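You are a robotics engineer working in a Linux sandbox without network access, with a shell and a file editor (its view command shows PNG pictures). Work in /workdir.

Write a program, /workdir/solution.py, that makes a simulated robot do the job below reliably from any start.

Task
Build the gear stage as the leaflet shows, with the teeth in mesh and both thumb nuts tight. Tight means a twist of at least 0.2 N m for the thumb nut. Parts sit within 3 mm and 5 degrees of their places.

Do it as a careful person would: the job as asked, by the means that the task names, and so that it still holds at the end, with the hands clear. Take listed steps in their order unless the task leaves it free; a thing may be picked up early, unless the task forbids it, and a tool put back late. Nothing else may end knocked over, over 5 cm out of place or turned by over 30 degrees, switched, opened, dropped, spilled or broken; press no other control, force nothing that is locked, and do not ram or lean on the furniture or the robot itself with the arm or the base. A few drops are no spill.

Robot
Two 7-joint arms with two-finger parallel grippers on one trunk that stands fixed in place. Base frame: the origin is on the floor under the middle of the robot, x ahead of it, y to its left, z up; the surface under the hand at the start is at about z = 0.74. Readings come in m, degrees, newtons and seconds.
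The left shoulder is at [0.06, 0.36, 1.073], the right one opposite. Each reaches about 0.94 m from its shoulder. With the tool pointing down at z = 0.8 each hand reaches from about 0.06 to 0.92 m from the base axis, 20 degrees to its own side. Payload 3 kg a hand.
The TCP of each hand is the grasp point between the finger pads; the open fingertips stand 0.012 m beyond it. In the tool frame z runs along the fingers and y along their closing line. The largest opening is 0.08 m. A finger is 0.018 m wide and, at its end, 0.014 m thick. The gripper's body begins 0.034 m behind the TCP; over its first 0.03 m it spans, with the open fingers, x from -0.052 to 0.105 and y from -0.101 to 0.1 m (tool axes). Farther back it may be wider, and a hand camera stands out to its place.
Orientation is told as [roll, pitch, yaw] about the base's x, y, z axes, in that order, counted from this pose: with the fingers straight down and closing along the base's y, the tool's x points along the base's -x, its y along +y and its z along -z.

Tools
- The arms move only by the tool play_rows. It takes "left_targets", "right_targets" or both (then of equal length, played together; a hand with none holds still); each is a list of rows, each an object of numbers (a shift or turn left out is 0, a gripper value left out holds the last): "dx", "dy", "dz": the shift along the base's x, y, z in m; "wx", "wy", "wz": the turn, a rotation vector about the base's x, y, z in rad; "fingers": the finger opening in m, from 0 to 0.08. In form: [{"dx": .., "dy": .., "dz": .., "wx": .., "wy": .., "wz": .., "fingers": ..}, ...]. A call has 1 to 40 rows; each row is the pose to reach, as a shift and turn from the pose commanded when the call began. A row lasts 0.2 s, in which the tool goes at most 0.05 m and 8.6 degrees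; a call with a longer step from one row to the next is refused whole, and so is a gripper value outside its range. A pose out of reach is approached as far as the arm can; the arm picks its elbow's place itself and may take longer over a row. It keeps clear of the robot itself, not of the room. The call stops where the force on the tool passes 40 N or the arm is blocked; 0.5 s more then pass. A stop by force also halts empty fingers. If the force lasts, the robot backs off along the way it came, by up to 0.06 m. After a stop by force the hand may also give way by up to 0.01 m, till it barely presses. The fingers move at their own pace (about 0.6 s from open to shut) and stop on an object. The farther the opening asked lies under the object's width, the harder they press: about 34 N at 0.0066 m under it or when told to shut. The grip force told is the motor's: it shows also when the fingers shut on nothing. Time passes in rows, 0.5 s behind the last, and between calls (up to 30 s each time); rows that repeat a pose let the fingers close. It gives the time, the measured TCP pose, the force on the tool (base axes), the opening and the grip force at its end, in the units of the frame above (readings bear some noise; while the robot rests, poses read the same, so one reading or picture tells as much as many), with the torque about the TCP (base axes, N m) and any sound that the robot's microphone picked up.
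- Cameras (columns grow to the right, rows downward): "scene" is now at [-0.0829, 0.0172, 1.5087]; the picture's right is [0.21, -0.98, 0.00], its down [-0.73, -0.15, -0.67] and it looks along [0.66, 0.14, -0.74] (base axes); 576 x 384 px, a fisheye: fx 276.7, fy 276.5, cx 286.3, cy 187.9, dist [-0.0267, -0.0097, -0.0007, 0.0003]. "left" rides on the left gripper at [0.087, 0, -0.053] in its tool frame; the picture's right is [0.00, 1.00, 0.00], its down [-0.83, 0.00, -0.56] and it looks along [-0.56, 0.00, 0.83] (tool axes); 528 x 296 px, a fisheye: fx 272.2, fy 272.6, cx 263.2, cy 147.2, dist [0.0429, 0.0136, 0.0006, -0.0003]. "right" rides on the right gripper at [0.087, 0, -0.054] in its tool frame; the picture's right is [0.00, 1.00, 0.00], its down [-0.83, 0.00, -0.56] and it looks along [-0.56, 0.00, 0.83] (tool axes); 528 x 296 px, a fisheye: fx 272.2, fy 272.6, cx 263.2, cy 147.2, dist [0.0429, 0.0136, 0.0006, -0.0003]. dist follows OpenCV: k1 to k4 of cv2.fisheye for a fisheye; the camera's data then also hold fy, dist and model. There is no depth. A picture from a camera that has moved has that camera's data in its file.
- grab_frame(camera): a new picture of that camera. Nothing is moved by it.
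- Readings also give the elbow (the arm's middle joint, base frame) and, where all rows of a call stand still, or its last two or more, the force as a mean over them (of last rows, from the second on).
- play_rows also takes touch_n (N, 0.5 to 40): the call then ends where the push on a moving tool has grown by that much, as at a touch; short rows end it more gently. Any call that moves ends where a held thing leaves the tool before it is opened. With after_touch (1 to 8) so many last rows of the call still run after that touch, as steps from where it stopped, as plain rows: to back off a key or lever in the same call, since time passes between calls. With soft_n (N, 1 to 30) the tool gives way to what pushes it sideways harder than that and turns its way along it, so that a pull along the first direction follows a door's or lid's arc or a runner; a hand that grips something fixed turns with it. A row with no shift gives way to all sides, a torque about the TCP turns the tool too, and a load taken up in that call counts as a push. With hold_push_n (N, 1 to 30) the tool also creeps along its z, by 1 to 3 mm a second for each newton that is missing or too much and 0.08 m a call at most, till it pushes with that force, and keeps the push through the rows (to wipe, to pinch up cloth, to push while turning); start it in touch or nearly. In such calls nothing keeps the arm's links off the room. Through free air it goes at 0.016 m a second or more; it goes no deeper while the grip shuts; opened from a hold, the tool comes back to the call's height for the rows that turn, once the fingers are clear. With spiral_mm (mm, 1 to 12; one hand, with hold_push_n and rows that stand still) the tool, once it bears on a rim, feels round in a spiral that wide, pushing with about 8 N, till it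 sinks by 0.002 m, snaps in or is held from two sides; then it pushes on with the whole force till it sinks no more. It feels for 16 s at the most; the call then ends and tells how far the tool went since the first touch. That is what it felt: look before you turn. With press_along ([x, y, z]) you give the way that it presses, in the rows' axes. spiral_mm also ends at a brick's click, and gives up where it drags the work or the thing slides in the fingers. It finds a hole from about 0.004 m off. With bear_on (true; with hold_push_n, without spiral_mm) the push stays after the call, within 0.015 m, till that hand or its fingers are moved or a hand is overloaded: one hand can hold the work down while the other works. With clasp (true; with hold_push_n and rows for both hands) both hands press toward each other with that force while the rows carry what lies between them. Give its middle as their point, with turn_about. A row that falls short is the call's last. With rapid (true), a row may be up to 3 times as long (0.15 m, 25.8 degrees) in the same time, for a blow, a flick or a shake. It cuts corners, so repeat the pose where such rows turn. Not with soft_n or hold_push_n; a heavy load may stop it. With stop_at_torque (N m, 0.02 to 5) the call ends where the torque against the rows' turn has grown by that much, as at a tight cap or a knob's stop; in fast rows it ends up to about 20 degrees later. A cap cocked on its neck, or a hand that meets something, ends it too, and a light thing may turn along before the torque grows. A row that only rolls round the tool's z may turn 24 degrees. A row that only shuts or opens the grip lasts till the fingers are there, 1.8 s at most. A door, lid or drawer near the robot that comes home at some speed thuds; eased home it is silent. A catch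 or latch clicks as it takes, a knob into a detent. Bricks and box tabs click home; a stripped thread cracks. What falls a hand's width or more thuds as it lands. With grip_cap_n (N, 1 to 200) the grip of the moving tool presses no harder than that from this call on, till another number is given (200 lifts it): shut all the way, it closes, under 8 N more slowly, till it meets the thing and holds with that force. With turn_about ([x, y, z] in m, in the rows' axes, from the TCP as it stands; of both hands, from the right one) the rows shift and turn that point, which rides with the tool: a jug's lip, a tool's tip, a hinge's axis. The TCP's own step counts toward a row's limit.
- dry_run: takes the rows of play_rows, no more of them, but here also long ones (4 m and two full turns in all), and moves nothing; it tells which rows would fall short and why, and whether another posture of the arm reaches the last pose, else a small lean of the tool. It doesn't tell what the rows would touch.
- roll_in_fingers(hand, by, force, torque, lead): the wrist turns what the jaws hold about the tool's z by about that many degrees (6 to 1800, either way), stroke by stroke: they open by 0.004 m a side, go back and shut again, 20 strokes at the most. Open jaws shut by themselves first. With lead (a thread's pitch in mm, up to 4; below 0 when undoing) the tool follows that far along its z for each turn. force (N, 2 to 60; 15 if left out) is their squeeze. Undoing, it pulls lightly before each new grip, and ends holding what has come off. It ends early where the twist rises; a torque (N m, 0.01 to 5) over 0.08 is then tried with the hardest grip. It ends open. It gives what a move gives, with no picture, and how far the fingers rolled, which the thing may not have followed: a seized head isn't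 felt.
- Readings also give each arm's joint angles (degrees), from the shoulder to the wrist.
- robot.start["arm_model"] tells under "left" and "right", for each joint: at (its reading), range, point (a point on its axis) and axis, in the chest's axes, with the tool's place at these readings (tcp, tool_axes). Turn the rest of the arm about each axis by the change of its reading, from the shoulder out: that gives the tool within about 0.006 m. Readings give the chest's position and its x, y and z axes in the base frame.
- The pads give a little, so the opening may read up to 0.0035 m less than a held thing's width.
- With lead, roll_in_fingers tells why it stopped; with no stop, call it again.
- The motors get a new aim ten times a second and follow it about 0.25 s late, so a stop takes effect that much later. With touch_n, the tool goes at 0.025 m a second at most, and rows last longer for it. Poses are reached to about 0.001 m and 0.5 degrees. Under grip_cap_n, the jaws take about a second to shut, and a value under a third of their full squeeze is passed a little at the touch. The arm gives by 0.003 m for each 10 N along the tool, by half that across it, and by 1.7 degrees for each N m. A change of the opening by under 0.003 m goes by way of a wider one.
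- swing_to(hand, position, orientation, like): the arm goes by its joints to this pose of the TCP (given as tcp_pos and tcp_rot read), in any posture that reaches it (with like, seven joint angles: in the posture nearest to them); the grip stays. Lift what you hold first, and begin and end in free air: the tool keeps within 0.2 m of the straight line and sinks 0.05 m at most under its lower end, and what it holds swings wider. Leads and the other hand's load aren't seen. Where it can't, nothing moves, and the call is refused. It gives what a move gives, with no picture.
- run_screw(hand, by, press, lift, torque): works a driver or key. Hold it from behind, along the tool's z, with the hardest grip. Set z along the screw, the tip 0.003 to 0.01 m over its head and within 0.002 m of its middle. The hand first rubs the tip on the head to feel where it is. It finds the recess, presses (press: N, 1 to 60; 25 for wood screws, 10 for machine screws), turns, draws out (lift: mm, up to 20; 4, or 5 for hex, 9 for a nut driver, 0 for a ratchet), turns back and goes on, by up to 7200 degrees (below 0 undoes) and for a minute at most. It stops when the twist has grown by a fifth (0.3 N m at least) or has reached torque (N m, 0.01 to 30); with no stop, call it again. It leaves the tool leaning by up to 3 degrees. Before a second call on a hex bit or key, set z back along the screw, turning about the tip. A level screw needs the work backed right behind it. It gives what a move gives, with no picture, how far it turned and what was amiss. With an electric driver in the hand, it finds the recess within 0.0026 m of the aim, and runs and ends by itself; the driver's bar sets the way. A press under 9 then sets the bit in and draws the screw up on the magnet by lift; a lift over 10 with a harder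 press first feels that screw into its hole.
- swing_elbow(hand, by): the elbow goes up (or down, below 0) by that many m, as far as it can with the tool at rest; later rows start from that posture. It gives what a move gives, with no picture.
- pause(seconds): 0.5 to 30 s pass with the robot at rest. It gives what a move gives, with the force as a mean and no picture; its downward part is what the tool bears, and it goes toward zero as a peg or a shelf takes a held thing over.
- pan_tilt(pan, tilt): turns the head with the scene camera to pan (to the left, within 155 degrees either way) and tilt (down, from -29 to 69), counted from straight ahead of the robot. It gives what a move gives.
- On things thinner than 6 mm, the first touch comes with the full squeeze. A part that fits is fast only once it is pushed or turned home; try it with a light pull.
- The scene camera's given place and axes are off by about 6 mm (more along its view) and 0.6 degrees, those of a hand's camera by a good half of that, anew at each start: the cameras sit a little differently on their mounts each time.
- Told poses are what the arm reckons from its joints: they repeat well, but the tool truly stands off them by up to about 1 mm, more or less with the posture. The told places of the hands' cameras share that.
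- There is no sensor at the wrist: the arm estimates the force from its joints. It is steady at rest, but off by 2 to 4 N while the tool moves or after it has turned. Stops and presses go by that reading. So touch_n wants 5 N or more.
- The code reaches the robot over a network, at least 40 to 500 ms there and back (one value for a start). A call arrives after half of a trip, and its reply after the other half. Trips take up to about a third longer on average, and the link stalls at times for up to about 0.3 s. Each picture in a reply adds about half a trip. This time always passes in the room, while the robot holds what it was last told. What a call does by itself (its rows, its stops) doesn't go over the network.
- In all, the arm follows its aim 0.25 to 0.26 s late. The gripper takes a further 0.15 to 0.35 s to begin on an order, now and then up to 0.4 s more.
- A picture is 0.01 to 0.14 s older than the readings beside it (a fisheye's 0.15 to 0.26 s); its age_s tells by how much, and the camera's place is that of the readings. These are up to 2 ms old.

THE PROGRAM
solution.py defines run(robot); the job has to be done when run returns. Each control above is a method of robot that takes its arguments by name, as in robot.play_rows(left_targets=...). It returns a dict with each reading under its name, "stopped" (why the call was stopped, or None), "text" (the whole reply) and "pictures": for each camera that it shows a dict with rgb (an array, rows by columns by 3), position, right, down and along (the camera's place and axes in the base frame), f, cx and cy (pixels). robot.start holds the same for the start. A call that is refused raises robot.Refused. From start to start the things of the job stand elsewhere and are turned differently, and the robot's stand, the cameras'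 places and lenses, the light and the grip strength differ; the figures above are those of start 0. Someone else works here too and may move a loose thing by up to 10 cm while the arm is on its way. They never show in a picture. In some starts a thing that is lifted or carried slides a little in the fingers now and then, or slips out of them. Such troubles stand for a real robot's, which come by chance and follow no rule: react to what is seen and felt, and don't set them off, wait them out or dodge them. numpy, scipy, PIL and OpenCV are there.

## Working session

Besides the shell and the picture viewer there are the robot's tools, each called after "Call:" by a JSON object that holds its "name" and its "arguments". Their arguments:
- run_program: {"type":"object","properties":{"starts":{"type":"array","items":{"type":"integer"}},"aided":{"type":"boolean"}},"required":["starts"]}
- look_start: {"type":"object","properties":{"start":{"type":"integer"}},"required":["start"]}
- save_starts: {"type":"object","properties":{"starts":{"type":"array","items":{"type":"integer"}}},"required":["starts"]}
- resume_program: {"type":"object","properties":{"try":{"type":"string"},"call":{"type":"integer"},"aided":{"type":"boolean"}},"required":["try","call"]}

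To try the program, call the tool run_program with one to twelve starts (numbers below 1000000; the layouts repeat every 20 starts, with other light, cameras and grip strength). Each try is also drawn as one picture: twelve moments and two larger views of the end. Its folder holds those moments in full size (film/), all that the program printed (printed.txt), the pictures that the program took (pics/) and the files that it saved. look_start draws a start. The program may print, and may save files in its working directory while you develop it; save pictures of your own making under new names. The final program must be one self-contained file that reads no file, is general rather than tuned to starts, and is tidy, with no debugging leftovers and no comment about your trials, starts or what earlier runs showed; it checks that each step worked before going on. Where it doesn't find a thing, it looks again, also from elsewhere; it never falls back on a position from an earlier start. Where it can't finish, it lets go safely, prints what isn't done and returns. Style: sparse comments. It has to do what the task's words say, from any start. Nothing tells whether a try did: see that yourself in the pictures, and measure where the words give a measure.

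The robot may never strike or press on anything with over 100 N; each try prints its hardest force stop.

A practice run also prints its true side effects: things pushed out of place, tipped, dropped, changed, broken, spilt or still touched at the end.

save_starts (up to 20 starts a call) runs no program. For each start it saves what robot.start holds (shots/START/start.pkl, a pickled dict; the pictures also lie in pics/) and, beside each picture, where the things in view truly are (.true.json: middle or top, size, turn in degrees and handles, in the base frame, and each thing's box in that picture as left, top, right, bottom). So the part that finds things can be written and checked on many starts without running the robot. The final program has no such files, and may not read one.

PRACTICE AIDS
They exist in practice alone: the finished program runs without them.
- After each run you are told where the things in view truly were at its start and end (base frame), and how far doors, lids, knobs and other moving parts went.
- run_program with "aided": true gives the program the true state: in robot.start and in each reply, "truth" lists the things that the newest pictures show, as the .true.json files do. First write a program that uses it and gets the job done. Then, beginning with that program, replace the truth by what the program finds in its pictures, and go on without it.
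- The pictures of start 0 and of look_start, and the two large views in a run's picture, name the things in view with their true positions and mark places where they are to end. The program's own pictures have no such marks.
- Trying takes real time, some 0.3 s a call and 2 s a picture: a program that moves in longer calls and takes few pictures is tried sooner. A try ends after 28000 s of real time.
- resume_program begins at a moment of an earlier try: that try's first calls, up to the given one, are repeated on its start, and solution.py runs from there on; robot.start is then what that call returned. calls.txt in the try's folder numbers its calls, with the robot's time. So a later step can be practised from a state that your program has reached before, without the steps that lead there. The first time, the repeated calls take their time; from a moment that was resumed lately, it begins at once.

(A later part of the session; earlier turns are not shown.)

```bash
cd /workdir && cat src/g_plan.py src/b_room.py
```

```text
Part = collections.namedtuple("Part", "kind frame score")
Hold = collections.namedtuple("Hold", "kind frame width plain")
Grasp = collections.namedtuple("Grasp", "cost hold opening pose")
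SPINS = np.arange(0, 360, 15.0)
OPEN_HAND = np.vstack([COARSE_BODY, finger_skin(0.0, 0.08)[::3]])

# Looks as (slant of the line of sight, pitch of the tool, distance), the best first.
NEAR_LOOKS = ((32, 0, 0.17), (24, 0, 0.18), (42, 0, 0.19), (15, 20, 0.19), (48, -15, 0.2), (32, 0, 0.23), (58, -22, 0.25))
FAR_LOOKS = ((22, 12, 0.27), (32, 0, 0.27), (8, 22, 0.27), (42, -8, 0.3), (52, -18, 0.34))


class Bench:
    """Where the kit, the leaflet and the parts are; each arm sees the kit a little differently."""

    def __init__(self, kit, leaflet):
        self.kit, self.leaflet, self.loose, self.built = kit, leaflet, [], []

    def parts(self, but=None):
        placed = [Part(kind, self.kit.times(seat), 1.0) for kind, seat in self.built]
        return [solid for part in placed + self.loose if part is not but for solid in solids_of(part.kind, part.frame)]

    def solids(self, but=None):
        return fixture_solids(self.kit) + self.parts(but) + leaflet_solids(self.leaflet)

    def relief(self, but=None):
        return Relief(self.kit, ground_solids(self.kit)[1:] + fixture_solids(self.kit) + self.parts(but))


def choose(costs, room, enough, least, patience=400):
    """The index of the best trade between a cost and the room that is left (or None), and what it costs in all."""
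    best, best_cost = None, np.inf
    for index in np.argsort(costs)[:patience]:
        if costs[index] >= best_cost:
            break
        have = room(index)
        cost = costs[index] + (1 - min(have / enough, 1)) ** 2
        if have >= least and cost < best_cost:
            best, best_cost = index, cost
    return best, best_cost


def route(hand, bench, goal, cargo):
    """Corner poses of a free way: straight, or up, across (drawn back from the leaflet if need be) and down."""
    skin, solids, start = np.vstack([OPEN_HAND, *cargo]), bench.solids(), (hand.pos, hand.angles)

    def room(corners):
        poses = corners[:1] + [pose for a, b in zip(corners, corners[1:]) for pose in between(a, b, 0.02, 10)]
        tools = Frame([pos for pos, _ in poses], tool_axes([angles for _, angles in poses]))
        if np.isinf(hand.strain(tools[2:-2])).any():
            return -1.0
        return min(clearance(points, solids, 0.02) for points in tools.out(skin))

    def over(pose, z, back):
        return np.append(pose[0][:2], max(pose[0][2], z)) - back * bench.leaflet.axes[:, 0], pose[1]

    if min(start[0][2], goal[0][2]) > TABLE_Z + 0.08 and room([start, goal]) >= 0.02:
        return [goal]
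    clear = TABLE_Z + STUD_TOP + 0.025 - min((skin @ tool_axes(angles)[2]).min() for _, angles in (start, goal))
    best, best_room = None, -np.inf
    for z, (first, last) in itertools.product((clear, 1.06), sorted(itertools.product((0, 0.07, 0.15, 0.25), repeat=2), key=sum)):
        corners = [over(start, z, 0), over(start, z, first), over(goal, z, last), over(goal, z, 0)]
        have = room(corners)
        if have > best_room:
            best, best_room = corners, have
        if have >= min(0.015, room(corners[:1]), room(corners[-1:])) - 0.001 and have > 0:
            break
    return [b for a, b in zip([start] + best, best + [goal]) if not np.allclose(np.hstack(a), np.hstack(b))] or [goal]


def viewpoint(hand, bench, point, looks, taken=(), but=None, heading=None):
    """A pose with a free look at the point, from another side than the views taken."""
    slant, pitch, distance = np.repeat(looks, len(SPINS), 0).T
    yaw, solids = np.tile(SPINS, len(looks)), bench.solids(but)
    rays = Rotation.from_euler("yz", np.column_stack([-slant, yaw]), degrees=True).apply(-UP)
    cameras, axes = point - rays * distance[:, None], tool_axes(np.column_stack([0 * yaw, pitch, yaw]))
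    tools = Frame(cameras - axes @ CAMERA_PLACE, axes)
    angles, costs = hand.stances(tools)
    costs += 0.04 * (np.arange(len(yaw)) // len(SPINS))
    if heading is not None:
        costs += np.abs(angles[:, 2] - heading) / 200
    for view in taken:
        costs += np.clip(40 - np.degrees(np.arccos(np.clip(rays @ unit(point - view.camera.pos), -1, 1))), 0, None) / 20
    sights = point + raised(circle(0.009, sides=5), 0.004) - rays[:, None, None] * np.arange(0.012, 0.13, 0.006)[:, None, None]
    costs += 0.8 * np.any([solid.distance(sights) < 0 for solid in solids], (0, 2)).mean(1)
    solids = bench.solids() + [Box(bench.kit, (0, 0, 0), (2, 2, 0.04))]
    best, _ = choose(costs, lambda i: clearance(tools[i].out(OPEN_HAND), solids), 0.025, 0.008)
    if best is None:
        raise Trouble(f"the {hand.side} hand has no free look at {np.round(point, 2)}")
    return tools.pos[best], angles[best]


def plain_holds(kind):
    """Holds from above, with the fingers along the part's axis."""
    height, width = GRIPS[kind]
    if kind == "bar":
        return [Hold(kind, Frame((x, 0, height + dz), TOOL_DOWN @ yawed(90)), width, True)
                for x in (0, 0.021, -0.021) for dz in (0, 0.0035)]
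    return [Hold(kind, Frame((0, 0, height + dz), TOOL_DOWN), width, True) for dz in (0, 0.002)]


@functools.lru_cache(None)
def leaning_holds(kind, flipped):
    """Holds at an angle from which the part can be set on its foot, or on its side if it is flipped; with costs."""
    radius, bottom, top, _ = max(SHAPES[kind][0])
    line = np.outer(np.linspace(0.012 if kind == "pin" else bottom, top, 11), UP)
    holds, costs = [], []
    for lean, (x, z) in itertools.product(np.arange(-180, 180, 7.5), grid((0, 0.005), (0.006, 0.005), 0.002)):
        frame = Frame((x, 0, z), turn((0, np.radians(lean), 0)) @ TOOL_DOWN).times(Frame(-line[5]))
        x, _, z = frame.out(line).T
        cover = np.clip(np.min([0.009 - np.abs(x), 0.011 - z, z + 0.008], 0) / 0.003, 0, 1).mean()
        hold = Hold(kind, frame, 2 * radius, False)
        pitch, left, drop = laying(hold, flipped)
        if cover > 0.25 and (left < 20 and drop < 0.0015 if kind != "pin" else abs(lean) < 70):
            holds.append(hold)
            costs.append(1.5 - cover + (abs(lean) / 100 if kind == "pin" else left / 40 + max(drop, -0.002) * 100))
    return holds, costs


def laying(hold, flipped):
    """The tool's pitch to set a held part down, the degrees it then still leans, and how far it would drop."""
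    left = np.abs(lean_of(LAYING_AXES @ hold.frame.axis) - 90 * flipped)
    best = (left + 0.01 * np.abs(LAYING_PITCHES)).argmin()
    up = LAYING_AXES[best, 2]
    drop = (hold.frame.out(RIMS[hold.kind]) @ up).min() - (corners((-0.009, 0, 0), (0.009, 0, 0.012)) @ up).min()
    return LAYING_PITCHES[best], left[best], drop


LAYING_PITCHES = np.arange(-26, 46, 2.0)
LAYING_AXES = tool_axes(np.outer(LAYING_PITCHES, (0, 1, 0)))


def spun(kind, frame):
    """The frames that a part's symmetry makes of one."""
    return frame.times(Frame((0, 0, 0), yawed(SPINS[::12] if kind == "bar" else SPINS))).axes


def hand_room(tool, width, gap, solids, ground):
    """The room round a hand that comes straight down to a pose, with the fingers a gap wider than the part."""
    points = tool.out(hand_skin(round(width, 4), gap))
    if clearance(points, ground, 0.002) < 0.0006:
        return -1.0
    room = clearance(points, solids, 0.01)
    for rise in (0.012, 0.03, 0.06, 0.11) if room > 0 else ():
        room = min(room, clearance(points[::3] + rise * UP, solids, 0.01))
    return room


@functools.lru_cache(None)
def hand_skin(width, gap):
    return np.vstack([BODY, finger_skin(width, min(width + gap, 0.08))])


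def plan_grasp(hand, bench, part, holds, costs):
    """The best grasp of a loose part with one of the holds, or None."""
    kind, frame = part.kind, part.frame
    ends = [frame] if kind == "bar" else [Frame(frame.pos, axes_along(sign * frame.axis)) for sign in (1, -1)[:3 - len(SHAPES[kind][0])]]
    axes = np.concatenate([spun(kind, end) for end in ends])
    index = np.repeat(np.arange(len(holds)), len(axes))
    held = Frame([hold.frame.pos for hold in holds], [hold.frame.axes for hold in holds])
    tools = Frame(frame.pos, np.tile(axes, (len(holds), 1, 1))).times(held.inverse()[index])
    tips = tools.out(corners((-0.009, -holds[0].width / 2, 0), (0.009, holds[0].width / 2, 0.012)))
    sound = (lean_of(-tools.axis) < 56) & (tips[..., 2] > bench.relief(part).under(tips)[..., 0].clip(None, TABLE_Z + BOARD_TOP)).all(1)
    if not sound.any():
        return None
    tools, index = tools[sound], index[sound]
    angles, strains = hand.stances(tools)
    totals = np.concatenate([strains + np.array(costs)[index] + np.abs(angles[:, 0]) / 100 + extra for extra in GAPS.values()])
    solids, ground, count = bench.solids(part), ground_solids(bench.kit), len(index)
    gaps = list(GAPS)
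    best, cost = choose(totals, lambda i: hand_room(tools[i % count], holds[0].width, gaps[i // count], solids, ground),
                        0.007, 0.0005, 2500)
    if best is None:
        return None
    hold = holds[index[best % count]]
    return Grasp(cost, hold, hold.width + gaps[best // count], (tools.pos[best % count], angles[best % count]))


# How much wider than a part the fingers open, and what each gap costs.
GAPS = {0.014: 0.0, 0.007: 0.25}


def plan_seating(hand, bench, hold, seat):
    """The best pose that puts a held part at a frame, as (position, angles), or None."""
    tools = Frame(seat.pos, spun(hold.kind, seat)).times(hold.frame.inverse())
    angles, costs = hand.stances(tools)
    solids, ground = bench.solids(), ground_solids(bench.kit)
    best, _ = choose(costs, lambda i: hand_room(tools[i], hold.width, 0.01, solids, ground), 0.01, -0.0005)
    return None if best is None else (tools.pos[best], angles[best])


def plan_laying(hand, bench, hold, flipped):
    """A pose that sets a held part down on a free and level spot of the board, as (position, angles), or None."""
    pitch = laying(hold, flipped)[0]
    spots = bench.kit.out(raised(grid((BOARD_X, 0), np.subtract(BOARD_HALF, 0.04), 0.02), BOARD_TOP))
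    solids = bench.solids()
    free = np.min([solid.distance(spots + 0.01 * UP) for solid in solids], 0) - np.abs(RIMS[hold.kind]).max()
    spots, free = spots[free > 0.01], free[free > 0.01]
    axes = tool_axes([(0, pitch, yaw) for yaw in SPINS])
    skin = np.vstack([hold.frame.out(RIMS[hold.kind]), hand_skin(round(hold.width, 4), 0.014)])
    lift = -(skin @ axes[0, 2]).min() * UP - axes @ hold.frame.pos * (1, 1, 0)
    tools = Frame((spots[:, None] + lift).reshape(-1, 3), np.tile(axes, (len(spots), 1, 1)))
    angles, costs = hand.stances(tools)
    costs += np.repeat(20 * np.clip(0.04 - free, 0, None), len(SPINS)) + np.linalg.norm(tools.pos - hand.pos, axis=1)
    best, _ = choose(costs, lambda i: hand_room(tools[i], hold.width, 0.014, solids, []), 0.01, 0.003)
    return None if best is None else (tools.pos[best], angles[best])


def choose_grasp(hand, bench, part):
    lean = lean_of(part.frame.axis)
    holds = plain_holds(part.kind)
    grasp = plan_grasp(hand, bench, part, holds, 0.3 * np.arange(len(holds))) if lean < 45 else None
    if grasp is None and part.kind != "bar":
        grasp = plan_grasp(hand, bench, part, *leaning_holds(part.kind, lean > 115))
    return grasp


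def way_out(bench, hold, tool):
    """A small step aside that lets a part just gripped rise clear of what stands next to it."""
    points = tool.out(np.vstack([hold.frame.out(RIMS[hold.kind]), finger_skin(hold.width, hold.width)]))
    solids = [solid for solid in bench.solids() if solid.distance(points).min() > -0.003]
    steps = np.vstack([np.zeros(3), raised(circle(0.004, sides=8), 0.001)])
    room = [min(clearance(points + step + rise * UP, solids, 0.003) for rise in (0.003, 0.009, 0.015, 0.025)) for step in steps]
    return steps[np.argmax(room)] if max(room) > room[0] + 0.001 else steps[0]


class Box:
    def __init__(self, frame, middle, half, margin=0.0):
        self.frame, self.half, self.margin = frame.times(Frame(middle)), np.array(half, float), margin
        self.reach = np.linalg.norm(half)

    def excess(self, local):
        return np.abs(local) - self.half

    def corners(self):
        return self.frame.out(corners(-self.half, self.half))

    def distance(self, points):
        q = self.excess(self.frame.into(points))
        return np.linalg.norm(np.maximum(q, 0), axis=-1) + np.minimum(q.max(-1), 0) - self.margin


class Cylinder(Box):
    def __init__(self, frame, xy, radius, bottom, top, margin=0.0):
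        super().__init__(frame, (*xy, (bottom + top) / 2), (radius, (top - bottom) / 2), margin)

    def excess(self, local):
        return np.stack([np.hypot(local[..., 0], local[..., 1]), np.abs(local[..., 2])], -1) - self.half

    def corners(self):
        return self.frame.out([(*xy, z * self.half[1]) for xy in circle(self.half[0], sides=16) for z in (-1, 1)])


def solids_of(kind, frame):
    if kind == "bar":
        return [Box(frame, (0, 0, 0), BAR_HALF)]
    return [Cylinder(frame, (0, 0), r, bottom, top) for r, bottom, top, _ in SHAPES[kind][0]]


def fixture_solids(kit):
    solids = [Box(kit, (0, 0, PLATE_TOP / 2), (*PLATE_HALF, PLATE_TOP / 2))]
    solids += [Cylinder(kit, (0, y), 0.011, 0, BUSH_TOP) for y in AXLES.values()]
    solids += [Cylinder(kit, (0, y), r, 0, top) for y in STUDS for r, top in ((0.008, SHOULDER), (0.004, STUD_TOP))]
    solids += [Cylinder(kit, xy, 0.012, 0, HOLDER_TOP) for xy in HOLDERS]
    return solids + [Box(kit, (BAR_X, y, BAR_REST / 2), (0.026, 0.005, BAR_REST / 2)) for y in (-0.06, 0.06)]


def prints(kit):
    """The motor label and the lettering on the board."""
    return [Box(kit, (-0.0318, 0.0435, PLATE_TOP), (0.008, 0.02, 0)), Box(kit, (-0.07, 0.26, BOARD_TOP), (0.009, 0.047, 0))]


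def ground_solids(kit):
    return [Box(kit, (0, 0, -0.1), (2, 2, 0.1)), Box(kit, (BOARD_X, 0, 0), (*BOARD_HALF, BOARD_TOP))]


def leaflet_solids(leaflet):
    """The leaflet's frame lies on the middle of its lower edge, with x pointing behind it."""
    sheet = leaflet.times(Frame((0, 0, 0), turn((0, LEAFLET_LEAN, 0))))
    return [Box(sheet, (0.02, 0, LEAFLET_LENGTH / 2), (0.02, LEAFLET_HALF, LEAFLET_LENGTH / 2), 0.005),
            Box(leaflet, (0.17, 0, 0.12), (0.03, LEAFLET_HALF, 0.12), 0.005)]


def box_skin(low, high, spacing):
    ticks = [np.linspace(a, b, int(np.ceil((b - a) / spacing)) + 1) for a, b in zip(low, high)]
    points = np.stack(np.meshgrid(*ticks, indexing="ij"), -1).reshape(-1, 3)
    return points[(np.isclose(points, low) | np.isclose(points, high)).any(1)]


def round_skin(radius, bottom, top, spacing):
    a = np.linspace(0, 2 * np.pi, int(2 * np.pi * radius / spacing) + 4)
    z = np.linspace(bottom, top, int((top - bottom) / spacing) + 2)
    return np.array([(radius * np.cos(t), radius * np.sin(t), h) for t in a for h in z])


def body_skin(spacing):
    """Points on the gripper's body, its camera and the wrist, in the tool frame."""
    camera = box_skin((-0.0135, -0.021, -0.0135), (0.0135, 0.021, 0.0135), spacing) @ turn((0, np.radians(-34), 0)).T
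    lump = box_skin((0.0, -0.025, -0.16), (0.10, 0.025, -0.112), 0.015) @ yawed(135).T
    return np.vstack([
        box_skin((-0.022, -0.102, -0.042), (0.022, 0.102, -0.036), spacing),
        box_skin((-0.028, -0.104, -0.125), (0.028, 0.104, -0.046), 2 * spacing),
        box_skin((-0.053, -0.019, -0.086), (-0.03, 0.019, -0.045), spacing),
        box_skin((0.03, -0.006, -0.10), (0.08, 0.006, -0.068), spacing),
        camera + (0.094, 0, -0.068), lump,
        round_skin(0.05, -0.16, -0.10, 0.015), round_skin(0.068, -0.29, -0.165, 0.02)])


def finger_skin(narrow, wide):
    """Points on the room that the fingers sweep between two openings."""
    a, b = narrow / 2, wide / 2
    one = np.vstack([box_skin((-0.009, a, -0.009), (0.009, b + 0.0145, 0.012), 0.003),
                     box_skin((-0.0105, a + 0.004, -0.022), (0.0105, b + 0.021, -0.011), 0.004),
                     box_skin((-0.0105, a + 0.004, -0.037), (0.0105, b + 0.027, -0.022), 0.004)])
    return np.vstack([one, one * (1, -1, 1)])


BODY, COARSE_BODY = body_skin(0.004), body_skin(0.008)


def clearance(points, solids, enough=0.05):
    middle = points.mean(0)
    spread = np.linalg.norm(points - middle, axis=1).max()
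    near = [s for s in solids if s.distance(middle) < spread + enough]
    return min([enough] + [s.distance(points).min() for s in near])
```

```bash
cd /workdir && cat src/c_view.py src/d_kit.py
```

```text
class View:
    """A hand camera's picture, straightened, with the direction of its edges as doubled angles."""

    FOCAL, SIZE = 300.0, (840, 480)
    CENTRE = np.array(SIZE) / 2

    def __init__(self, picture, eye, tcp, opening):
        axes = np.column_stack([picture[k] for k in ("right", "down", "along")])
        self.eye, self.tool = eye, Frame(tcp, Rotation.from_matrix(axes @ eye.told.axes.T).as_matrix())
        self.image = cv2.remap(picture["rgb"], *eye.maps, cv2.INTER_CUBIC, borderMode=cv2.BORDER_REPLICATE)
        self.seen = eye.inside & ~self.cover(eye.mount.inverse(), finger_hulls(opening), 4)
        self.open, self.fields = self.seen, {}

    def without(self, solids):
        """This view with the known things blanked out."""
        rest = copy.copy(self)
        rest.seen = self.seen & ~self.cover(self.camera.inverse(), [s.corners() for s in solids], 1)
        rest.fields = {0: self.field(0) * rest.seen[..., None]}
        return rest

    @property
    def camera(self):
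        return self.tool.times(self.eye.mount)

    def pixels(self, local):
        return local[..., :2] / np.maximum(local[..., 2:], 0.01) * self.FOCAL + self.CENTRE

    def cover(self, frame, hulls, grow=0):
        """The pixels that convex sets of points hide; the frame leads from their axes to the camera's."""
        mask = np.zeros(self.SIZE[::-1], np.uint8)
        for points in hulls:
            local = frame.out(points)
            if (local[:, 2] > 0.01).sum() > 2:
                outline = cv2.convexHull(np.round(self.pixels(local[local[:, 2] > 0.01])).astype(np.int32))
                cv2.fillConvexPoly(mask, outline, 1)
        return cv2.dilate(mask, np.ones((2 * grow + 1,) * 2, np.uint8)) > 0

    def field(self, blur):
        if blur not in self.fields:
            self.fields[blur] = cv2.GaussianBlur(self.field(0), (0, 0), blur) if blur else self.edges()
        return self.fields[blur]

    def colour(self, name):
        """Three layers: where the picture has that colour, where it counts, and where it shows the room."""
        if name not in self.fields:
            smooth = cv2.GaussianBlur(np.float32(self.image) + 8, (0, 0), 1.0) * self.eye.gain
            tint = np.log(smooth / smooth[..., 1:2])
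            tests = zip((tint[..., 0], tint[..., 2], smooth[..., 1] - 8), COLOURS[name])
            match = np.all([(low <= value) & (value <= high) for value, (low, high) in tests], 0)
            self.fields[name] = cv2.GaussianBlur(np.float32(np.dstack([match & self.seen, self.seen, self.open])), (0, 0), 1.0)
        return self.fields[name]

    def clutter(self, straight):
        """Where strong edges lie close together: of many directions as on a round part, or straight ones too."""
        strong = cv2.GaussianBlur(self.field(0) * np.clip(self.field(0)[..., 2:3] / 0.2 - 1.3, 0, 1), (0, 0), 6)
        return strong[..., 2] - (0 if straight else 0.9 * np.hypot(strong[..., 0], strong[..., 1]))

    def at(self, image, points):
        return lookup(image, self.pixels(self.camera.into(points)))

    def edges(self):
        def slopes(blur):
            smooth = cv2.GaussianBlur(np.float32(self.image), (0, 0), blur)
            return cv2.Scharr(smooth, -1, 1, 0) / 32, cv2.Scharr(smooth, -1, 0, 1) / 32

        gx, gy = slopes(0.8)
        xx, yy, xy = (gx * gx).sum(2), (gy * gy).sum(2), (gx * gy).sum(2)
        peak = cv2.GaussianBlur(cv2.dilate(xx + yy, np.ones((3, 3))), (0, 0), 1.0)
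        shading = sum((g * g).sum(2) for g in slopes(3.0))
        grain = 6 * np.median((xx + yy)[self.eye.inside]) + 3
        scale = self.seen * np.clip(1 - shading / (peak + 1e-6), 0, 1) / (peak + grain)
        return np.float32(np.dstack([(yy - xx) * scale, -2 * xy * scale, (xx + yy) * scale, self.seen]))


class Eye:
    """A hand camera's lens, its white balance by a picture of the table, and its mount as told and as found."""

    def __init__(self, picture):
        pixels = picture["rgb"].reshape(-1, 3) + 8.0
        light = pixels[np.argsort(pixels[:, 1])[len(pixels) // 2:-len(pixels) // 10]]
        self.gain = np.float32((167, 168, 160) / np.median(light, 0))
        self.told = self.mount = Frame(CAMERA_PLACE, Rotation.from_euler("xz", (-34.2, 90), degrees=True).as_matrix())
        lens = np.array([[picture["f"], 0, picture["cx"]], [0, picture["fy"], picture["cy"]], [0, 0, 1]])
        plain = np.array([[View.FOCAL, 0, View.CENTRE[0]], [0, View.FOCAL, View.CENTRE[1]], [0, 0, 1]])
        self.maps = cv2.fisheye.initUndistortRectifyMap(lens, np.array(picture["dist"], float), np.eye(3), plain,
                                                        View.SIZE, cv2.CV_32FC1)
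        height, width = picture["rgb"].shape[:2]
        self.inside = (np.abs(self.maps[0] - width / 2) < width / 2 - 3) & (np.abs(self.maps[1] - height / 2) < height / 2 - 3)


def finger_hulls(opening):
    a = opening / 2
    tip = corners((-0.009, a, -0.01), (0.009, a + 0.0145, 0.012))
    root = np.vstack([corners((-0.0105, a + 0.002, -0.012), (0.0105, a + 0.017, 0.0)),
                      corners((-0.0105, a + 0.006, -0.037), (0.0105, a + 0.03, -0.03))])
    return [points * (1, side, 1) for points in (tip, root) for side in (1, -1)]


def corners(low, high):
    return np.array(list(itertools.product(*zip(low, high))), float)


def lookup(image, pixels):
    return cv2.remap(image, np.float32(pixels), None, cv2.INTER_LINEAR)


PLAIN, ROUND, TOOTHED = range(3)


class Outline:
    """Short pieces of a thing's edges, each between two faces; a fold in a round wall shows only as its contour."""

    def __init__(self, *pieces, disc=None, balance=0.0):
        self.disc, self.balance = disc, balance
        self.middle, self.along, self.first, self.second, self.sort = (np.float32(np.concatenate(c)) for c in zip(*pieces))
        self.length = 0.5 * np.linalg.norm(self.along[self.sort != ROUND], axis=1).sum()

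    def shown(self, eye):
        """Which pieces each eye sees; the disc (radius, height) hides what lies behind it."""
        first, second = (eye @ n.T > (n * self.middle).sum(1) for n in (self.first, self.second))
        shown = np.where(self.sort == ROUND, first ^ second, first | second)
        if self.disc:
            x, y, z = self.middle.T
            share = (self.disc[1] - z) / (eye[:, 2:] - z + 1e-9)
            shown &= (share < 0) | (np.hypot(x + share * (eye[:, :1] - x), y + share * (eye[:, 1:2] - y)) > self.disc[0])
        return shown

    def thinned(self, stride):
        return Outline([c[::stride] for c in (self.middle, self.along * stride, self.first, self.second, self.sort)], disc=self.disc, balance=self.balance)

    def agreement(self, view, frames, blur, camera=None):
        """For each frame, the length in pixels of the edges that the view bears out, and of all it should show."""
        local = (camera or view.camera).inverse().times(frames)
        axes, eye = np.float32(local.axes.swapaxes(1, 2)), np.float32(local.inverse().pos)
        middle, along = self.middle @ axes + np.float32(local.pos[:, None]), self.along @ axes
        depth = np.maximum(middle[..., 2], 0.01)
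        x, y = middle[..., 0] / depth, middle[..., 1] / depth
        dx, dy = along[..., 0] - x * along[..., 2], along[..., 1] - y * along[..., 2]
        found = lookup(view.field(blur), np.dstack([x, y]) * np.float32(view.FOCAL) + np.float32(view.CENTRE))
        square = dx * dx + dy * dy + 1e-12
        length = self.shown(eye) * np.sqrt(square) * (view.FOCAL / depth)
        cos, sin = (dx * dx - dy * dy) / square, 2 * dx * dy / square
        match = found[..., 0] * cos + found[..., 1] * sin
        if blur > 1 and TOOTHED in self.sort:
            mixed = found[..., 2] - np.hypot(found[..., 0], found[..., 1])
            match = np.where(self.sort == TOOTHED, 0.5 * match + mixed, match)
        return [part.sum(1) - self.balance * np.hypot((part * cos).sum(1), (part * sin).sum(1))
                for part in (length * match, length * found[..., 3])]


def loop(polygon, z, face, outward=1, piece=0.004, sort=PLAIN):
    """The edge where a level face (facing up for 1, down for -1) meets the wall round an anticlockwise polygon."""
    a = np.column_stack([polygon, np.full(len(polygon), z)])
    side = np.roll(a, -1, 0) - a
    count = np.ceil(np.linalg.norm(side, axis=1) / piece).astype(int)
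    index = np.repeat(np.arange(len(a)), count)
    share = np.concatenate([(np.arange(n) + 0.5) / n for n in count])[:, None]
    middle, along = a[index] + side[index] * share, side[index] / count[index, None]
    wall = unit(middle * (1, 1, 0)) if sort == TOOTHED else unit(np.cross(along, UP))
    flat = np.tile(UP * face, (len(index), 1))
    return middle, along, flat, wall if outward > 0 else flat, np.full(len(index), sort)


def contour(radius, bottom, top, xy=(0, 0), sides=20, piece=0.005):
    count = int(np.ceil((top - bottom) / piece))
    angle, z = (g.ravel() for g in np.meshgrid(np.arange(sides) * 2 * np.pi / sides, (np.arange(count) + 0.5) / count))
    spoke = [np.column_stack([np.cos(angle + d), np.sin(angle + d), 0 * angle]) for d in (0, np.pi / sides, -np.pi / sides)]
    middle = spoke[0] * radius + np.column_stack([0 * z + xy[0], 0 * z + xy[1], bottom + z * (top - bottom)])
    return middle, np.tile(UP * (top - bottom) / count, (len(z), 1)), spoke[1], spoke[2], np.full(len(z), ROUND)


def circle(radius, xy=(0, 0), sides=20):
    angle = np.arange(sides) * 2 * np.pi / sides
    return np.column_stack([np.cos(angle), np.sin(angle)]) * radius / np.cos(np.pi / sides) + xy


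def rectangle(half, xy=(0, 0)):
    return np.array([(1, 1), (-1, 1), (-1, -1), (1, -1)]) * half[:2] + xy


def climb(score, spread, rounds=25, crowd=48, start=None):
    """The parameters with the best score, found by an evolution strategy that adapts its covariance."""
    spread = np.asarray(spread, float)
    random = np.random.default_rng(1)
    mean, shape = np.zeros(len(spread)) if start is None else np.array(start, float), np.eye(len(spread))
    weights = np.log(crowd // 4 + 0.5) - np.log(np.arange(1, crowd // 4 + 1))
    weights /= weights.sum()
    for _ in range(rounds):
        steps = random.standard_normal((crowd // 2, len(spread))) @ np.linalg.cholesky(shape).T
        steps = np.vstack([steps, -steps])
        best = steps[np.argsort(-score(mean + steps * spread))[:len(weights)]]
        mean = mean + weights @ best * spread
        shape = 0.6 * shape + 0.4 * (best.T * weights) @ best + 1e-12 * np.eye(len(spread))
    return mean, float(score(mean[None])[0])


LEVEL = np.array([1, 1, 0, 0, 0, 4.0])
SHEET = Frame((0, 0, 0), turn((0, LEAFLET_LEAN - np.pi / 2, 0)))


def kit_outline():
    edges = [loop(rectangle((0.042, 0.1084)), PLATE_TOP, 1, piece=0.008),
             loop(rectangle((0.0076, 0.0192), (-0.0318, 0.0435)), PLATE_TOP, 1),
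             loop(rectangle((0.1345, 0.3145), (BOARD_X, 0)), BOARD_TOP, 1, piece=0.03)]
    for y in AXLES.values():
        edges += [loop(circle(0.0111, (0, y)), BUSH_TOP - 0.0003, 1), contour(0.0111, PLATE_TOP + 0.003, BUSH_TOP, (0, y))]
    return Outline(*edges)


def leaflet_outline():
    """The sheet's border, and the panel and the bar of its picture from above."""
    boxes = ((0.149, 0.211), (0.153, 0)), ((0.0345, 0.088), (0.0495, -0.1015)), ((0.012, 0.087), (0.05, -0.102))
    loops = [loop(rectangle(*box), 0, 1, outward=-1, piece=0.012) for box in boxes]
    return Outline(*[(*map(SHEET.out, vectors), sort) for *vectors, sort in loops])


def kit_probes():
    """Points on and round the board as (colour, points, weights); the weight is negative where it must not show."""
    rings = [loop(rectangle(np.add(BOARD_HALF, d), (BOARD_X, 0)), BOARD_TOP, 1, piece=0.06)[0] for d in (-0.03, -0.012, 0.002, 0.02)]
    inner, outer = np.vstack(rings[:2]), np.vstack([*rings[2:], raised(grid((0, 0), (0.03, 0.09), 0.03), PLATE_TOP)])
    return [("board", np.vstack([inner, outer]), np.repeat([1.0, -1.0], [len(inner), len(outer)]))]


def leaflet_probes():
    """The same for the red bars and the blue gears in the leaflet's pictures."""
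    red = np.vstack([np.linspace((0.05, -0.045), (0.05, -0.16), 12), np.linspace((0.076, 0.14), (0.067, 0.065), 8),
                     np.linspace((0.157, -0.02), (0.148, -0.085), 4)])
    blue = np.array([(0.141, 0.16), (0.141, 0.142), (0.053, 0.083), (0.053, 0.069), (0.033, -0.135), (0.067, -0.135), (0.116, 0.012)])
    return [(colour, SHEET.out(raised(np.vstack([xy, xy + (d, 0), xy - (d, 0)]), 0)), np.repeat([1.0, -0.5, -0.5], len(xy)))
            for colour, xy, d in (("bar", red, 0.02), ("output gear", blue, 0.022))]


KIT_OUTLINE, LEAFLET_OUTLINE = kit_outline(), leaflet_outline()


def sharpen(score, spread, blurs=(4, 1.5, 0), rounds=14, crowd=48):
    """Climbs on ever sharper edges; score takes the parameters and the blur."""
    best, value, spread = None, 0.0, np.array(spread, float)
    for blur in blurs:
        best, value = climb(lambda p: score(p, blur), spread, rounds * (1 if blur else 2), crowd, best)
        spread *= 0.35
    return best, value


def borne_out(outline, views, frames, blur, mounts=None):
    found, due = np.sum([outline.agreement(v, frames, blur, mounts and v.tool.times(mounts)) for v in views], 0)
    return found / (due + 200)


def fit_level(outline, views, frame, spread):
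    """Shifts and turns a frame on the table till the edges fit; returns the score and the frame."""
    best, value = sharpen(lambda p, blur: borne_out(outline, views, frame.nudged(p), blur), spread * LEVEL)
    return value, frame.nudged(best)


def locate(outline, probes, views, middle, half):
    """Finds a large thing on the table by its colours and then by its edges; returns a score and its frame."""
    def tinted(frames):
        total = 0.0
        for colour, points, weights in probes:
            tint, seen, _ = sum(v.at(v.colour(colour), frames.out(points)) for v in views).T
            total += weights @ (tint / (seen + 0.1)) / weights[weights > 0].sum() / len(probes)
        return total

    xy = raised(grid(middle, half, 0.012), TABLE_Z)
    batches = [Frame(xy, np.tile(yawed(yaw), (len(xy), 1, 1))) for yaw in range(-44, 45, 4)]
    starts = sorted((frames[tinted(frames).argmax()] for frames in batches), key=lambda f: -tinted(f[None])[0])
    fits = [fit_level(outline, views, start.nudged(climb(lambda p: tinted(start.nudged(p)), 0.006 * LEVEL, 10)[0]), 0.004)
            for start in starts[:4]]
    return max(((value + tinted(frame[None])[0], frame) for value, frame in fits), key=lambda fit: fit[0])


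def calibrate(views, kit):
    """Sets the mount of the camera that took the views; returns the score and the kit as its arm sees it."""
    eye, spread = views[0].eye, np.array([0.004] * 3 + [0.007] * 3 + [0.003, 0.003, 0, 0, 0, 0.01])

    def score(p, blur):
        doubt = 1e-4 * ((p[:, :6] / spread[:6]) ** 2).sum(1)
        return borne_out(KIT_OUTLINE, views, kit.nudged(p[:, 6:]), blur, eye.told.nudged(p[:, :6])) - doubt

    best, value = sharpen(score, spread, rounds=20, crowd=64)
    eye.mount = eye.told.nudged(best[:6])
    return value, kit.nudged(best[6:])
```

```bash
cd /workdir && cat src/e_parts.py devhook.py
```

```text
def teeth(radius, count):
    spoke = (np.arange(count) + 0.5 * (count > 14)) * 2 * np.pi / count
    tooth = np.array([(radius - 0.0044, -0.0016), (radius - 0.0004, -0.0008), (radius - 0.0004, 0.0008), (radius - 0.0044, 0.0016)])
    return np.vstack([tooth @ turn(UP * a)[:2, :2].T for a in spoke])


def outline_of(kind):
    if kind == "bar":
        holes = [circle(0.0044 if y in STUDS else 0.0053, (0, y), 12) for y in (*STUDS, *AXLES.values())]
        return Outline(*[loop(rectangle(BAR_HALF), face * BAR_HALF[2], face, piece=0.007) for face in (1, -1)],
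                       *[loop(hole, face * BAR_HALF[2], face, outward=-1) for hole in holes for face in (1, -1)])
    if kind == "pin":
        return Outline(contour(0.005, -0.0266, 0.0266), *[loop(circle(0.005), face * 0.0266, face) for face in (1, -1)],
                       *[loop(circle(0.0033, sides=12), face * 0.029, face, outward=-1) for face in (1, -1)])
    tiers, bore = SHAPES[kind]
    pieces = []
    for radius, bottom, top, count in tiers:
        rim = teeth(radius, count) if count else circle(radius)
        pieces += [loop(rim, top, 1, piece=0.006, sort=TOOTHED if count else PLAIN), loop(rim, bottom, -1, piece=0.006, sort=TOOTHED if count else PLAIN)]
        pieces += [] if count else [contour(radius, bottom, top)]
    for z, face in (tiers[0][1], -1), (tiers[-1][2], 1):
        middle, along, *faces = loop(circle(bore, sides=14), z, face, outward=-1)
        pieces.append((middle, along * (3 if kind == "nut" else 1.5), *faces))
    if kind == "nut":
        middle, along, first, second, _ = contour(*tiers[-1][:3], sides=16, piece=0.006)
        pieces.append((middle, along / 2, first, first, np.zeros(len(middle))))
    radius, bottom, top, count = max(tiers)
    return Outline(*pieces, disc=(radius - (0.0045 if count else 0.0005), (bottom + top) / 2) if len(tiers) > 1 else None, balance=0.8)


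def core_of(kind):
    """Points within a part, whose pixels have its colour from whatever side it is seen."""
    if kind == "bar":
        return np.array([(x, y, 0) for x in (-0.009, 0.009) for y in np.linspace(-0.1, 0.1, 8)])
    if kind == "pin":
        return np.outer(np.linspace(-0.025, 0.025, 8), UP)
    radius, bottom, top, _ = max(SHAPES[kind][0])
    return np.column_stack([circle(0.68 * radius, sides=10), (bottom + top) / 2 + (top - bottom) * np.tile([0.2, -0.2], 5)])


def rim_of(kind):
    """Points on which a part may rest."""
    if kind == "bar":
        return box_skin(-np.array(BAR_HALF), BAR_HALF, 0.008)
    rings = [(r * 0.97, z) for r, bottom, top, _ in SHAPES[kind][0] for z in np.linspace(bottom, top, 2 + int((top - bottom) / 0.015))]
    rings += [(r * share, z) for r, z in (rings[0], rings[-1]) for share in ((0.6, 0.2) if r > 0.02 else (0.45,) if r > 0.01 else ())]
    return np.array([(*xy, z) for r, z in rings for xy in circle(r, sides=int(6 + 450 * r))])


KINDS = (*SHAPES, "bar")
OUTLINES, CORES, RIMS = ({kind: make(kind) for kind in KINDS} for make in (outline_of, core_of, rim_of))
HALVES = {kind: rim[:, 2].max() for kind, rim in RIMS.items()}
SKETCHES = {kind: outline.thinned(3) for kind, outline in OUTLINES.items()}


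def likeness(kind, views, frames, blur):
    """How well the views bear out a part at each of the frames, by its edges and its colour."""
    found, due = np.sum([(SKETCHES if blur > 1.5 else OUTLINES)[kind].agreement(v, frames, blur) for v in views], 0)
    tints = [v.at(v.colour(kind), frames.out(CORES[kind])).mean(1) for v in views]
    usual = sum(t[:, 2] * v.FOCAL / np.linalg.norm(frames.pos - v.camera.pos, axis=1) for t, v in zip(tints, views))
    tint, seen, _ = sum(tints).T
    return found / np.sqrt((due + 20) * (usual * OUTLINES[kind].length + 20)) - 0.4 * np.maximum(0.75 - tint / (seen + 0.1), 0)


class Relief:
    """The heights of the known things over the table, to tell where a part can rest."""

    CELL, HALF = 0.002, 300

    def __init__(self, kit, solids):
        self.kit, heights = kit, np.zeros((2 * self.HALF + 1,) * 2, np.float32)
        for solid in solids:
            points = kit.into(solid.corners())
            outline = cv2.convexHull(np.round(points[:, :2] / self.CELL + self.HALF).astype(np.int32))
            heights = np.maximum(heights, cv2.fillConvexPoly(np.zeros_like(heights), outline, float(points[:, 2].max())))
        self.heights = np.dstack([cv2.erode(heights, np.ones((3, 3))), cv2.dilate(heights, np.ones((3, 3)))])

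    def under(self, points):
        """The least and the greatest height close to each point."""
        cells = np.clip(np.round(self.kit.into(points)[..., :2] / self.CELL) + self.HALF, 0, 2 * self.HALF).astype(int)
        return self.heights[cells[..., 1], cells[..., 0]] + self.kit.pos[2]

    def settle(self, kind, frames):
        rim = frames.out(RIMS[kind])
        frames.pos[:, 2] += (self.under(rim)[..., 0] - rim[..., 2]).max(1)

    def unrest(self, kind, frames):
        """How far a part at each frame sinks into something, or lacks support on some side of its middle."""
        rim = frames.out(RIMS[kind])
        gaps = rim[..., 2:] - self.under(rim)
        on_side = (rim - frames.pos[:, None])[..., :2] @ circle(1.0, sides=8).T > -0.003
        return np.maximum(-gaps[..., 0].min(1), np.where(on_side, gaps[..., 1:], 1.0).min(1).max(1))


def postures(kind):
    """Axes for the ways in which a part may lie."""
    if kind == "bar":
        return yawed(np.arange(0, 180, 4))
    tiers = SHAPES[kind][0]
    leans = (0, 14, 32, 52, 70, 90) + ((110, 128, 148, 166, 180) if len(tiers) > 1 else ())
    around = 36 if kind == "pin" else 18
    turns = [(lean, b) for lean in leans for b in np.linspace(0, 360, 1 + int(around * np.sin(np.radians(lean)) ** 0.6), False)]
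    return Rotation.from_euler("yz", turns, degrees=True).as_matrix()


def moved(frame, p):
    """Frames shifted by p[:3], tipped by p[3:5] and spun by p[5], the turns about their own axes."""
    return Frame(frame.pos + p[..., :3], frame.axes @ turn(p[..., 3:6] * (1, 1, 0)) @ turn(p[..., 3:6] * UP))


def polish(kind, score, shift, tip):
    """Climbs to the best shift, tip and spin of a part, trying every phase of its teeth on the way."""
    counts = [count for *_, count in SHAPES.get(kind, [[]])[0] if count]
    spread = np.array([*np.broadcast_to(shift, 3), *np.broadcast_to(tip, 2), 0.02 * (kind == "bar")])
    best, _ = climb(lambda p: score(p, 1.5), spread, 8)
    if counts:
        spread[5] = 0.7 / max(counts)
        crowd = best + np.random.default_rng(1).standard_normal((300, 6)) * spread * 0.35
        crowd[:, 5] = np.linspace(0, 2 * np.pi / min(counts), len(crowd))
        best = crowd[score(crowd, 0).argmax()]
    return climb(lambda p: score(p, 0), spread * 0.4, 16, start=best)


def refine(kind, views, frame, relief):
    def score(p, blur):
        frames = moved(frame, p)
        return likeness(kind, views, frames, blur) - 20 * np.maximum(relief.unrest(kind, frames) - 0.0012, 0)

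    best, value = polish(kind, score, 0.002, min(0.15, 0.002 / np.linalg.norm(RIMS[kind], axis=1).max()))
    return value, moved(frame, best)


def showing(views, points):
    return [v for v in views if v.at(np.uint8(v.open), points[None]).any()]


def search(kind, views, relief, spots, most=6):
    """The likeliest places of a part near the spots (x, y), as (score, frame), the best first."""
    points = np.column_stack([spots, np.zeros(len(spots))])
    points[:, 2] = relief.under(points)[:, 0] + 0.007
    ring = np.column_stack([circle(0.7 * np.abs(CORES[kind][:, 0]).max() + 0.003, sides=8), np.zeros(8)])
    tint, seen, _ = sum(v.at(v.colour(kind), points + ring[:, None]).mean(0) for v in views).T
    busy = sum(v.at(v.clutter(kind in ("pin", "bar")), points + ring[:, None]).mean(0) for v in views) / (seen + 0.1)
    busy *= (seen > 0.6) & (tint > 0.4 * seen)
    points = points[busy > max(0.02, np.sort(busy)[-900:][0])]
    axes, tried, size = postures(kind), [], np.linalg.norm(RIMS[kind], axis=1).max()
    for chunk in np.array_split(points, len(points) * len(axes) // 4000 + 1) if len(points) else ():
        frames = Frame(np.repeat(chunk, len(axes), 0), np.tile(axes, (len(chunk), 1, 1)))
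        relief.settle(kind, frames)
        frames, near = frames[relief.unrest(kind, frames) < 0.003 + 0.1 * size], showing(views, chunk)
        tried += [(likeness(kind, near, frames, 2), frames.pos, frames.axes)] if near and len(frames.pos) else []
    if not tried:
        return []
    scores, pos, axes = (np.concatenate(c) for c in zip(*tried))
    lean = np.digitize(lean_of(axes[..., 2]), (5, 40, 80, 100, 140))
    found, reach = [], max(0.013, 0.8 * size)
    while len(found) < most and scores.max() > 0.03:
        here = np.linalg.norm(pos - pos[scores.argmax()], axis=1) < reach
        firsts = [np.where(here & (lean == c), scores, -1).argmax() for c in np.unique(lean[here])]
        near = showing(views, pos[None, scores.argmax()])
        fits = [refine(kind, near, Frame(pos[i], axes[i]), relief) for i in firsts if near and scores[i] > 0.3 * scores.max()]
        found.append(max(fits, key=lambda fit: fit[0], default=(0.0, None)))
        scores[here] = -1
    return sorted((fit for fit in found if fit[0] > 0), key=lambda fit: -fit[0])


def fit_standing(kind, views, frame):
    """Fits a part that stands on or in a socket, at the frame or somewhat above; returns the score and the frame."""
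    rises = np.outer(np.arange(0, 0.015, 0.001), np.eye(6)[2])
    starts = rises[[0, likeness(kind, views, moved(frame, rises), 1.5).argmax()]]

    def score(p, blur):
        return likeness(kind, views, moved(frame, p), blur) - 0.01 * ((p[:, :3] / (0.001, 0.001, 0.006)) ** 2).sum(1)

    value, best = best_polish(kind, score, starts, (0.0008, 0.0008, 0.0012), 0.0)
    return value, moved(frame, best)


def best_polish(kind, score, starts, shift, tip):
    fits = [polish(kind, lambda p, blur: score(p + start, blur), shift, tip) for start in starts]
    return max(((value, p + start) for (p, value), start in zip(fits, starts)), key=lambda fit: fit[0])


def fit_held(kind, view, held):
    """Fits a part between the pads, where it may have slid or tipped; returns the score and its frame in the tool's."""
    tip = np.abs(held.axes[1, :2])
    usual = np.array([0.004, 0.001, 0.002, 0.05, 0.05] if kind == "bar" else [0.0005, 0.0005, 0.01, 0.012, 0.012])

    def score(p, blur):
        doubt = np.log1p(((p[:, :5] / usual) ** 2).sum(1))
        return likeness(kind, [view], view.tool.times(moved(held, p)), blur) - 0.03 * doubt

    slides = np.array([(x, 0, z, *(tip * a), 0) for x, z in grid((0, 0.005), (0.012, 0.011), 0.002) for a in np.arange(-5, 6) / 10])
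    starts = np.zeros(6), slides[score(slides, 1.5).argmax()]
    value, best = best_polish(kind, score, starts, (0.0006, 0.0003, 0.002), 0.015 * tip)
    return value, moved(held, best * (1, 0, 1, 1, 1, 0))


def rested(kind, frame, relief):
    """The frame set exactly upright, level or upside down, if the part can rest that way where it lies."""
    if kind == "bar" or len(SHAPES[kind][0]) == 1:
        frame = Frame(frame.pos, frame.axes @ TOOL_DOWN) if frame.axis[2] < 0 else frame
    lean = lean_of(frame.axis)
    off = np.radians(90 * round(lean / 90) - lean)
    even = frame.nudged([[0, 0, 0, *(off * unit(np.cross(UP, frame.axis)))]])
    relief.settle(kind, even)
    fits = abs(off) * np.linalg.norm(RIMS[kind], axis=1).max() < 0.003 and abs(off) < 0.2
    return even[0] if fits and abs(even.pos[0, 2] - frame.pos[2]) < 0.004 and relief.unrest(kind, even)[0] < 0.001 else frame


import pickle, time, traceback, resource
LOG, PICS = open("log.txt", "w"), []
def log(*a):
    print(*[np.round(x, 4) if isinstance(x, (np.ndarray, float, np.floating)) else x for x in a], file=LOG, flush=True)
np.set_printoptions(suppress=True, linewidth=200)
TRUTH, NAMES = {}, {'pinion': 'brass pinion', 'nut': 'thumb nut', 'pin': 'axle pin', 'bar': 'bridge bar'}
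def truth_of(kind, pos):
    T = [t for t in TRUTH.get('now') or [] if t['name'] == NAMES.get(kind, kind)]
    if not T: return ''
    t = min(T, key=lambda t: np.linalg.norm(t['centre'] - pos))
    return 'err %s tilt %s' % (np.round((pos - t['centre']) * 1e3, 1), t['tilt'])
class Spy:
    def __init__(s, r): s.r, s.start, s.Refused, s.n, s.t, s.last = r, r.start, r.Refused, 0, 0, r.start
    def __getattr__(s, name):
        def call(**k):
            s.n += 1; out = getattr(s.r, name)(**k); s.t = out.get('t', s.t)
            if name == 'grab_frame':
                TRUTH['now'] = out.get('truth'); side = k['camera']
                PICS.append(('%d' % s.n, side, out['pictures'][side], out.get('truth'), {a: b for a, b in s.last.items() if a not in ('pictures', 'text', 'truth', 'arm_model')}))
                log('   #%d pic %d %s' % (s.n, len(PICS) - 1, side))
            else:
                s.last = out; side = k.get('hand') or ('left' if 'left_targets' in k else 'right')
                opts = {a: b for a, b in k.items() if 'targets' not in a}; extra = [l for l in out['text'].split('\n') if not l.startswith(('t:', 'left_', 'right_', 'chest', 'head'))]
                log('   #%d t%.0f' % (s.n, s.t), side[0], opts or '', *[out[side + '_' + a] for a in ('tcp_pos', 'tcp_rot', 'opening', 'ft_force')], 'q3', out[side + '_joint angles'][2], ' | '.join(extra)[:400])
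            return out
        return call
def spy(owner, name, show):
    f = owner[name] if isinstance(owner, dict) else getattr(owner, name)
    def g(*a, **k):
        t = time.process_time(); r = f(*a, **k); log(name.upper(), *show(r, *a), 'cpu %.1f' % (time.process_time() - t)); return r
    owner.__setitem__(name, g) if isinstance(owner, dict) else setattr(owner, name, g)
def pt(p): return '%s %.2f %s lean %.0f %s' % (p.kind, p.score, np.round(p.frame.pos, 4), lean_of(p.frame.axis), truth_of(p.kind, p.frame.pos))
GL = globals()
spy(GL, 'locate', lambda r, *a: (r[0], r[1].pos, r[1].yaw))
spy(GL, 'calibrate', lambda r, v, k: (r[0], r[1].pos, r[1].yaw, 'mount', (v[0].eye.mount.pos - v[0].eye.told.pos) * 1e3, truth_of('gear plate', r[1].pos), MOUNTS.__setitem__(len(MOUNTS), (v[0].eye.mount.pos, v[0].eye.mount.axes, r[1].pos, r[1].axes))))
MOUNTS = {}
spy(Finder, 'scan', lambda r, s, kind, *a: (kind, *['\n      ' + pt(p) for p in r]))
spy(GL, 'choose_grasp', lambda g, h, b, p: (h.side, p.kind) + ((g.cost, g.hold.plain, g.hold.frame.pos, g.opening, *g.pose) if g else (None,)))
spy(GL, 'fit_held', lambda r, kind, v, h: (kind, r[0], (r[1].pos - h.pos) * 1e3, 'tip %.1f' % np.degrees(np.arccos(min(1, r[1].axis @ h.axis))), truth_of(kind, v.tool.out(r[1].pos))))
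spy(GL, 'fit_standing', lambda r, kind, v, f: (kind, len(v), r[0], (r[1].pos - f.pos) * 1e3, truth_of(kind, r[1].pos)))
_follow = Builder.follow_kit
def follow(s, view):
    views, kit = [view.without(s.bench.parts() + solids_of(s.hold.kind, view.tool.times(s.hold.frame)))], s.bench.kit
    score, fit = fit_level(KIT_OUTLINE, views, kit, 0.003)
    log('KIT', score, float(borne_out(KIT_OUTLINE, views, kit[None], 0)[0]), (fit.pos - kit.pos) * 1e3, fit.yaw - kit.yaw); _follow(s, view)
Builder.follow_kit = follow
_attempt = Builder.attempt
def attempt(s, kind, seats):
    log('ATTEMPT', kind, 't', s.robot.t)
    try: r = _attempt(s, kind, seats)
    except Trouble as e: log('TROUBLE', kind, e); raise
    log('DONE' if r else 'AGAIN', kind); return r
Builder.attempt = attempt
_run = run
def run(robot):
    r = Spy(robot)
    try: _run(r)
    except Exception: log(traceback.format_exc()); print(traceback.format_exc()[-600:])
    print('t %.0f calls %d pics %d cpu %.0f mem %d' % (r.t, r.n, len(PICS), time.process_time(), resource.getrusage(0).ru_maxrss // 1024))
    pickle.dump((PICS, MOUNTS), open('log.pkl', 'wb'))
```

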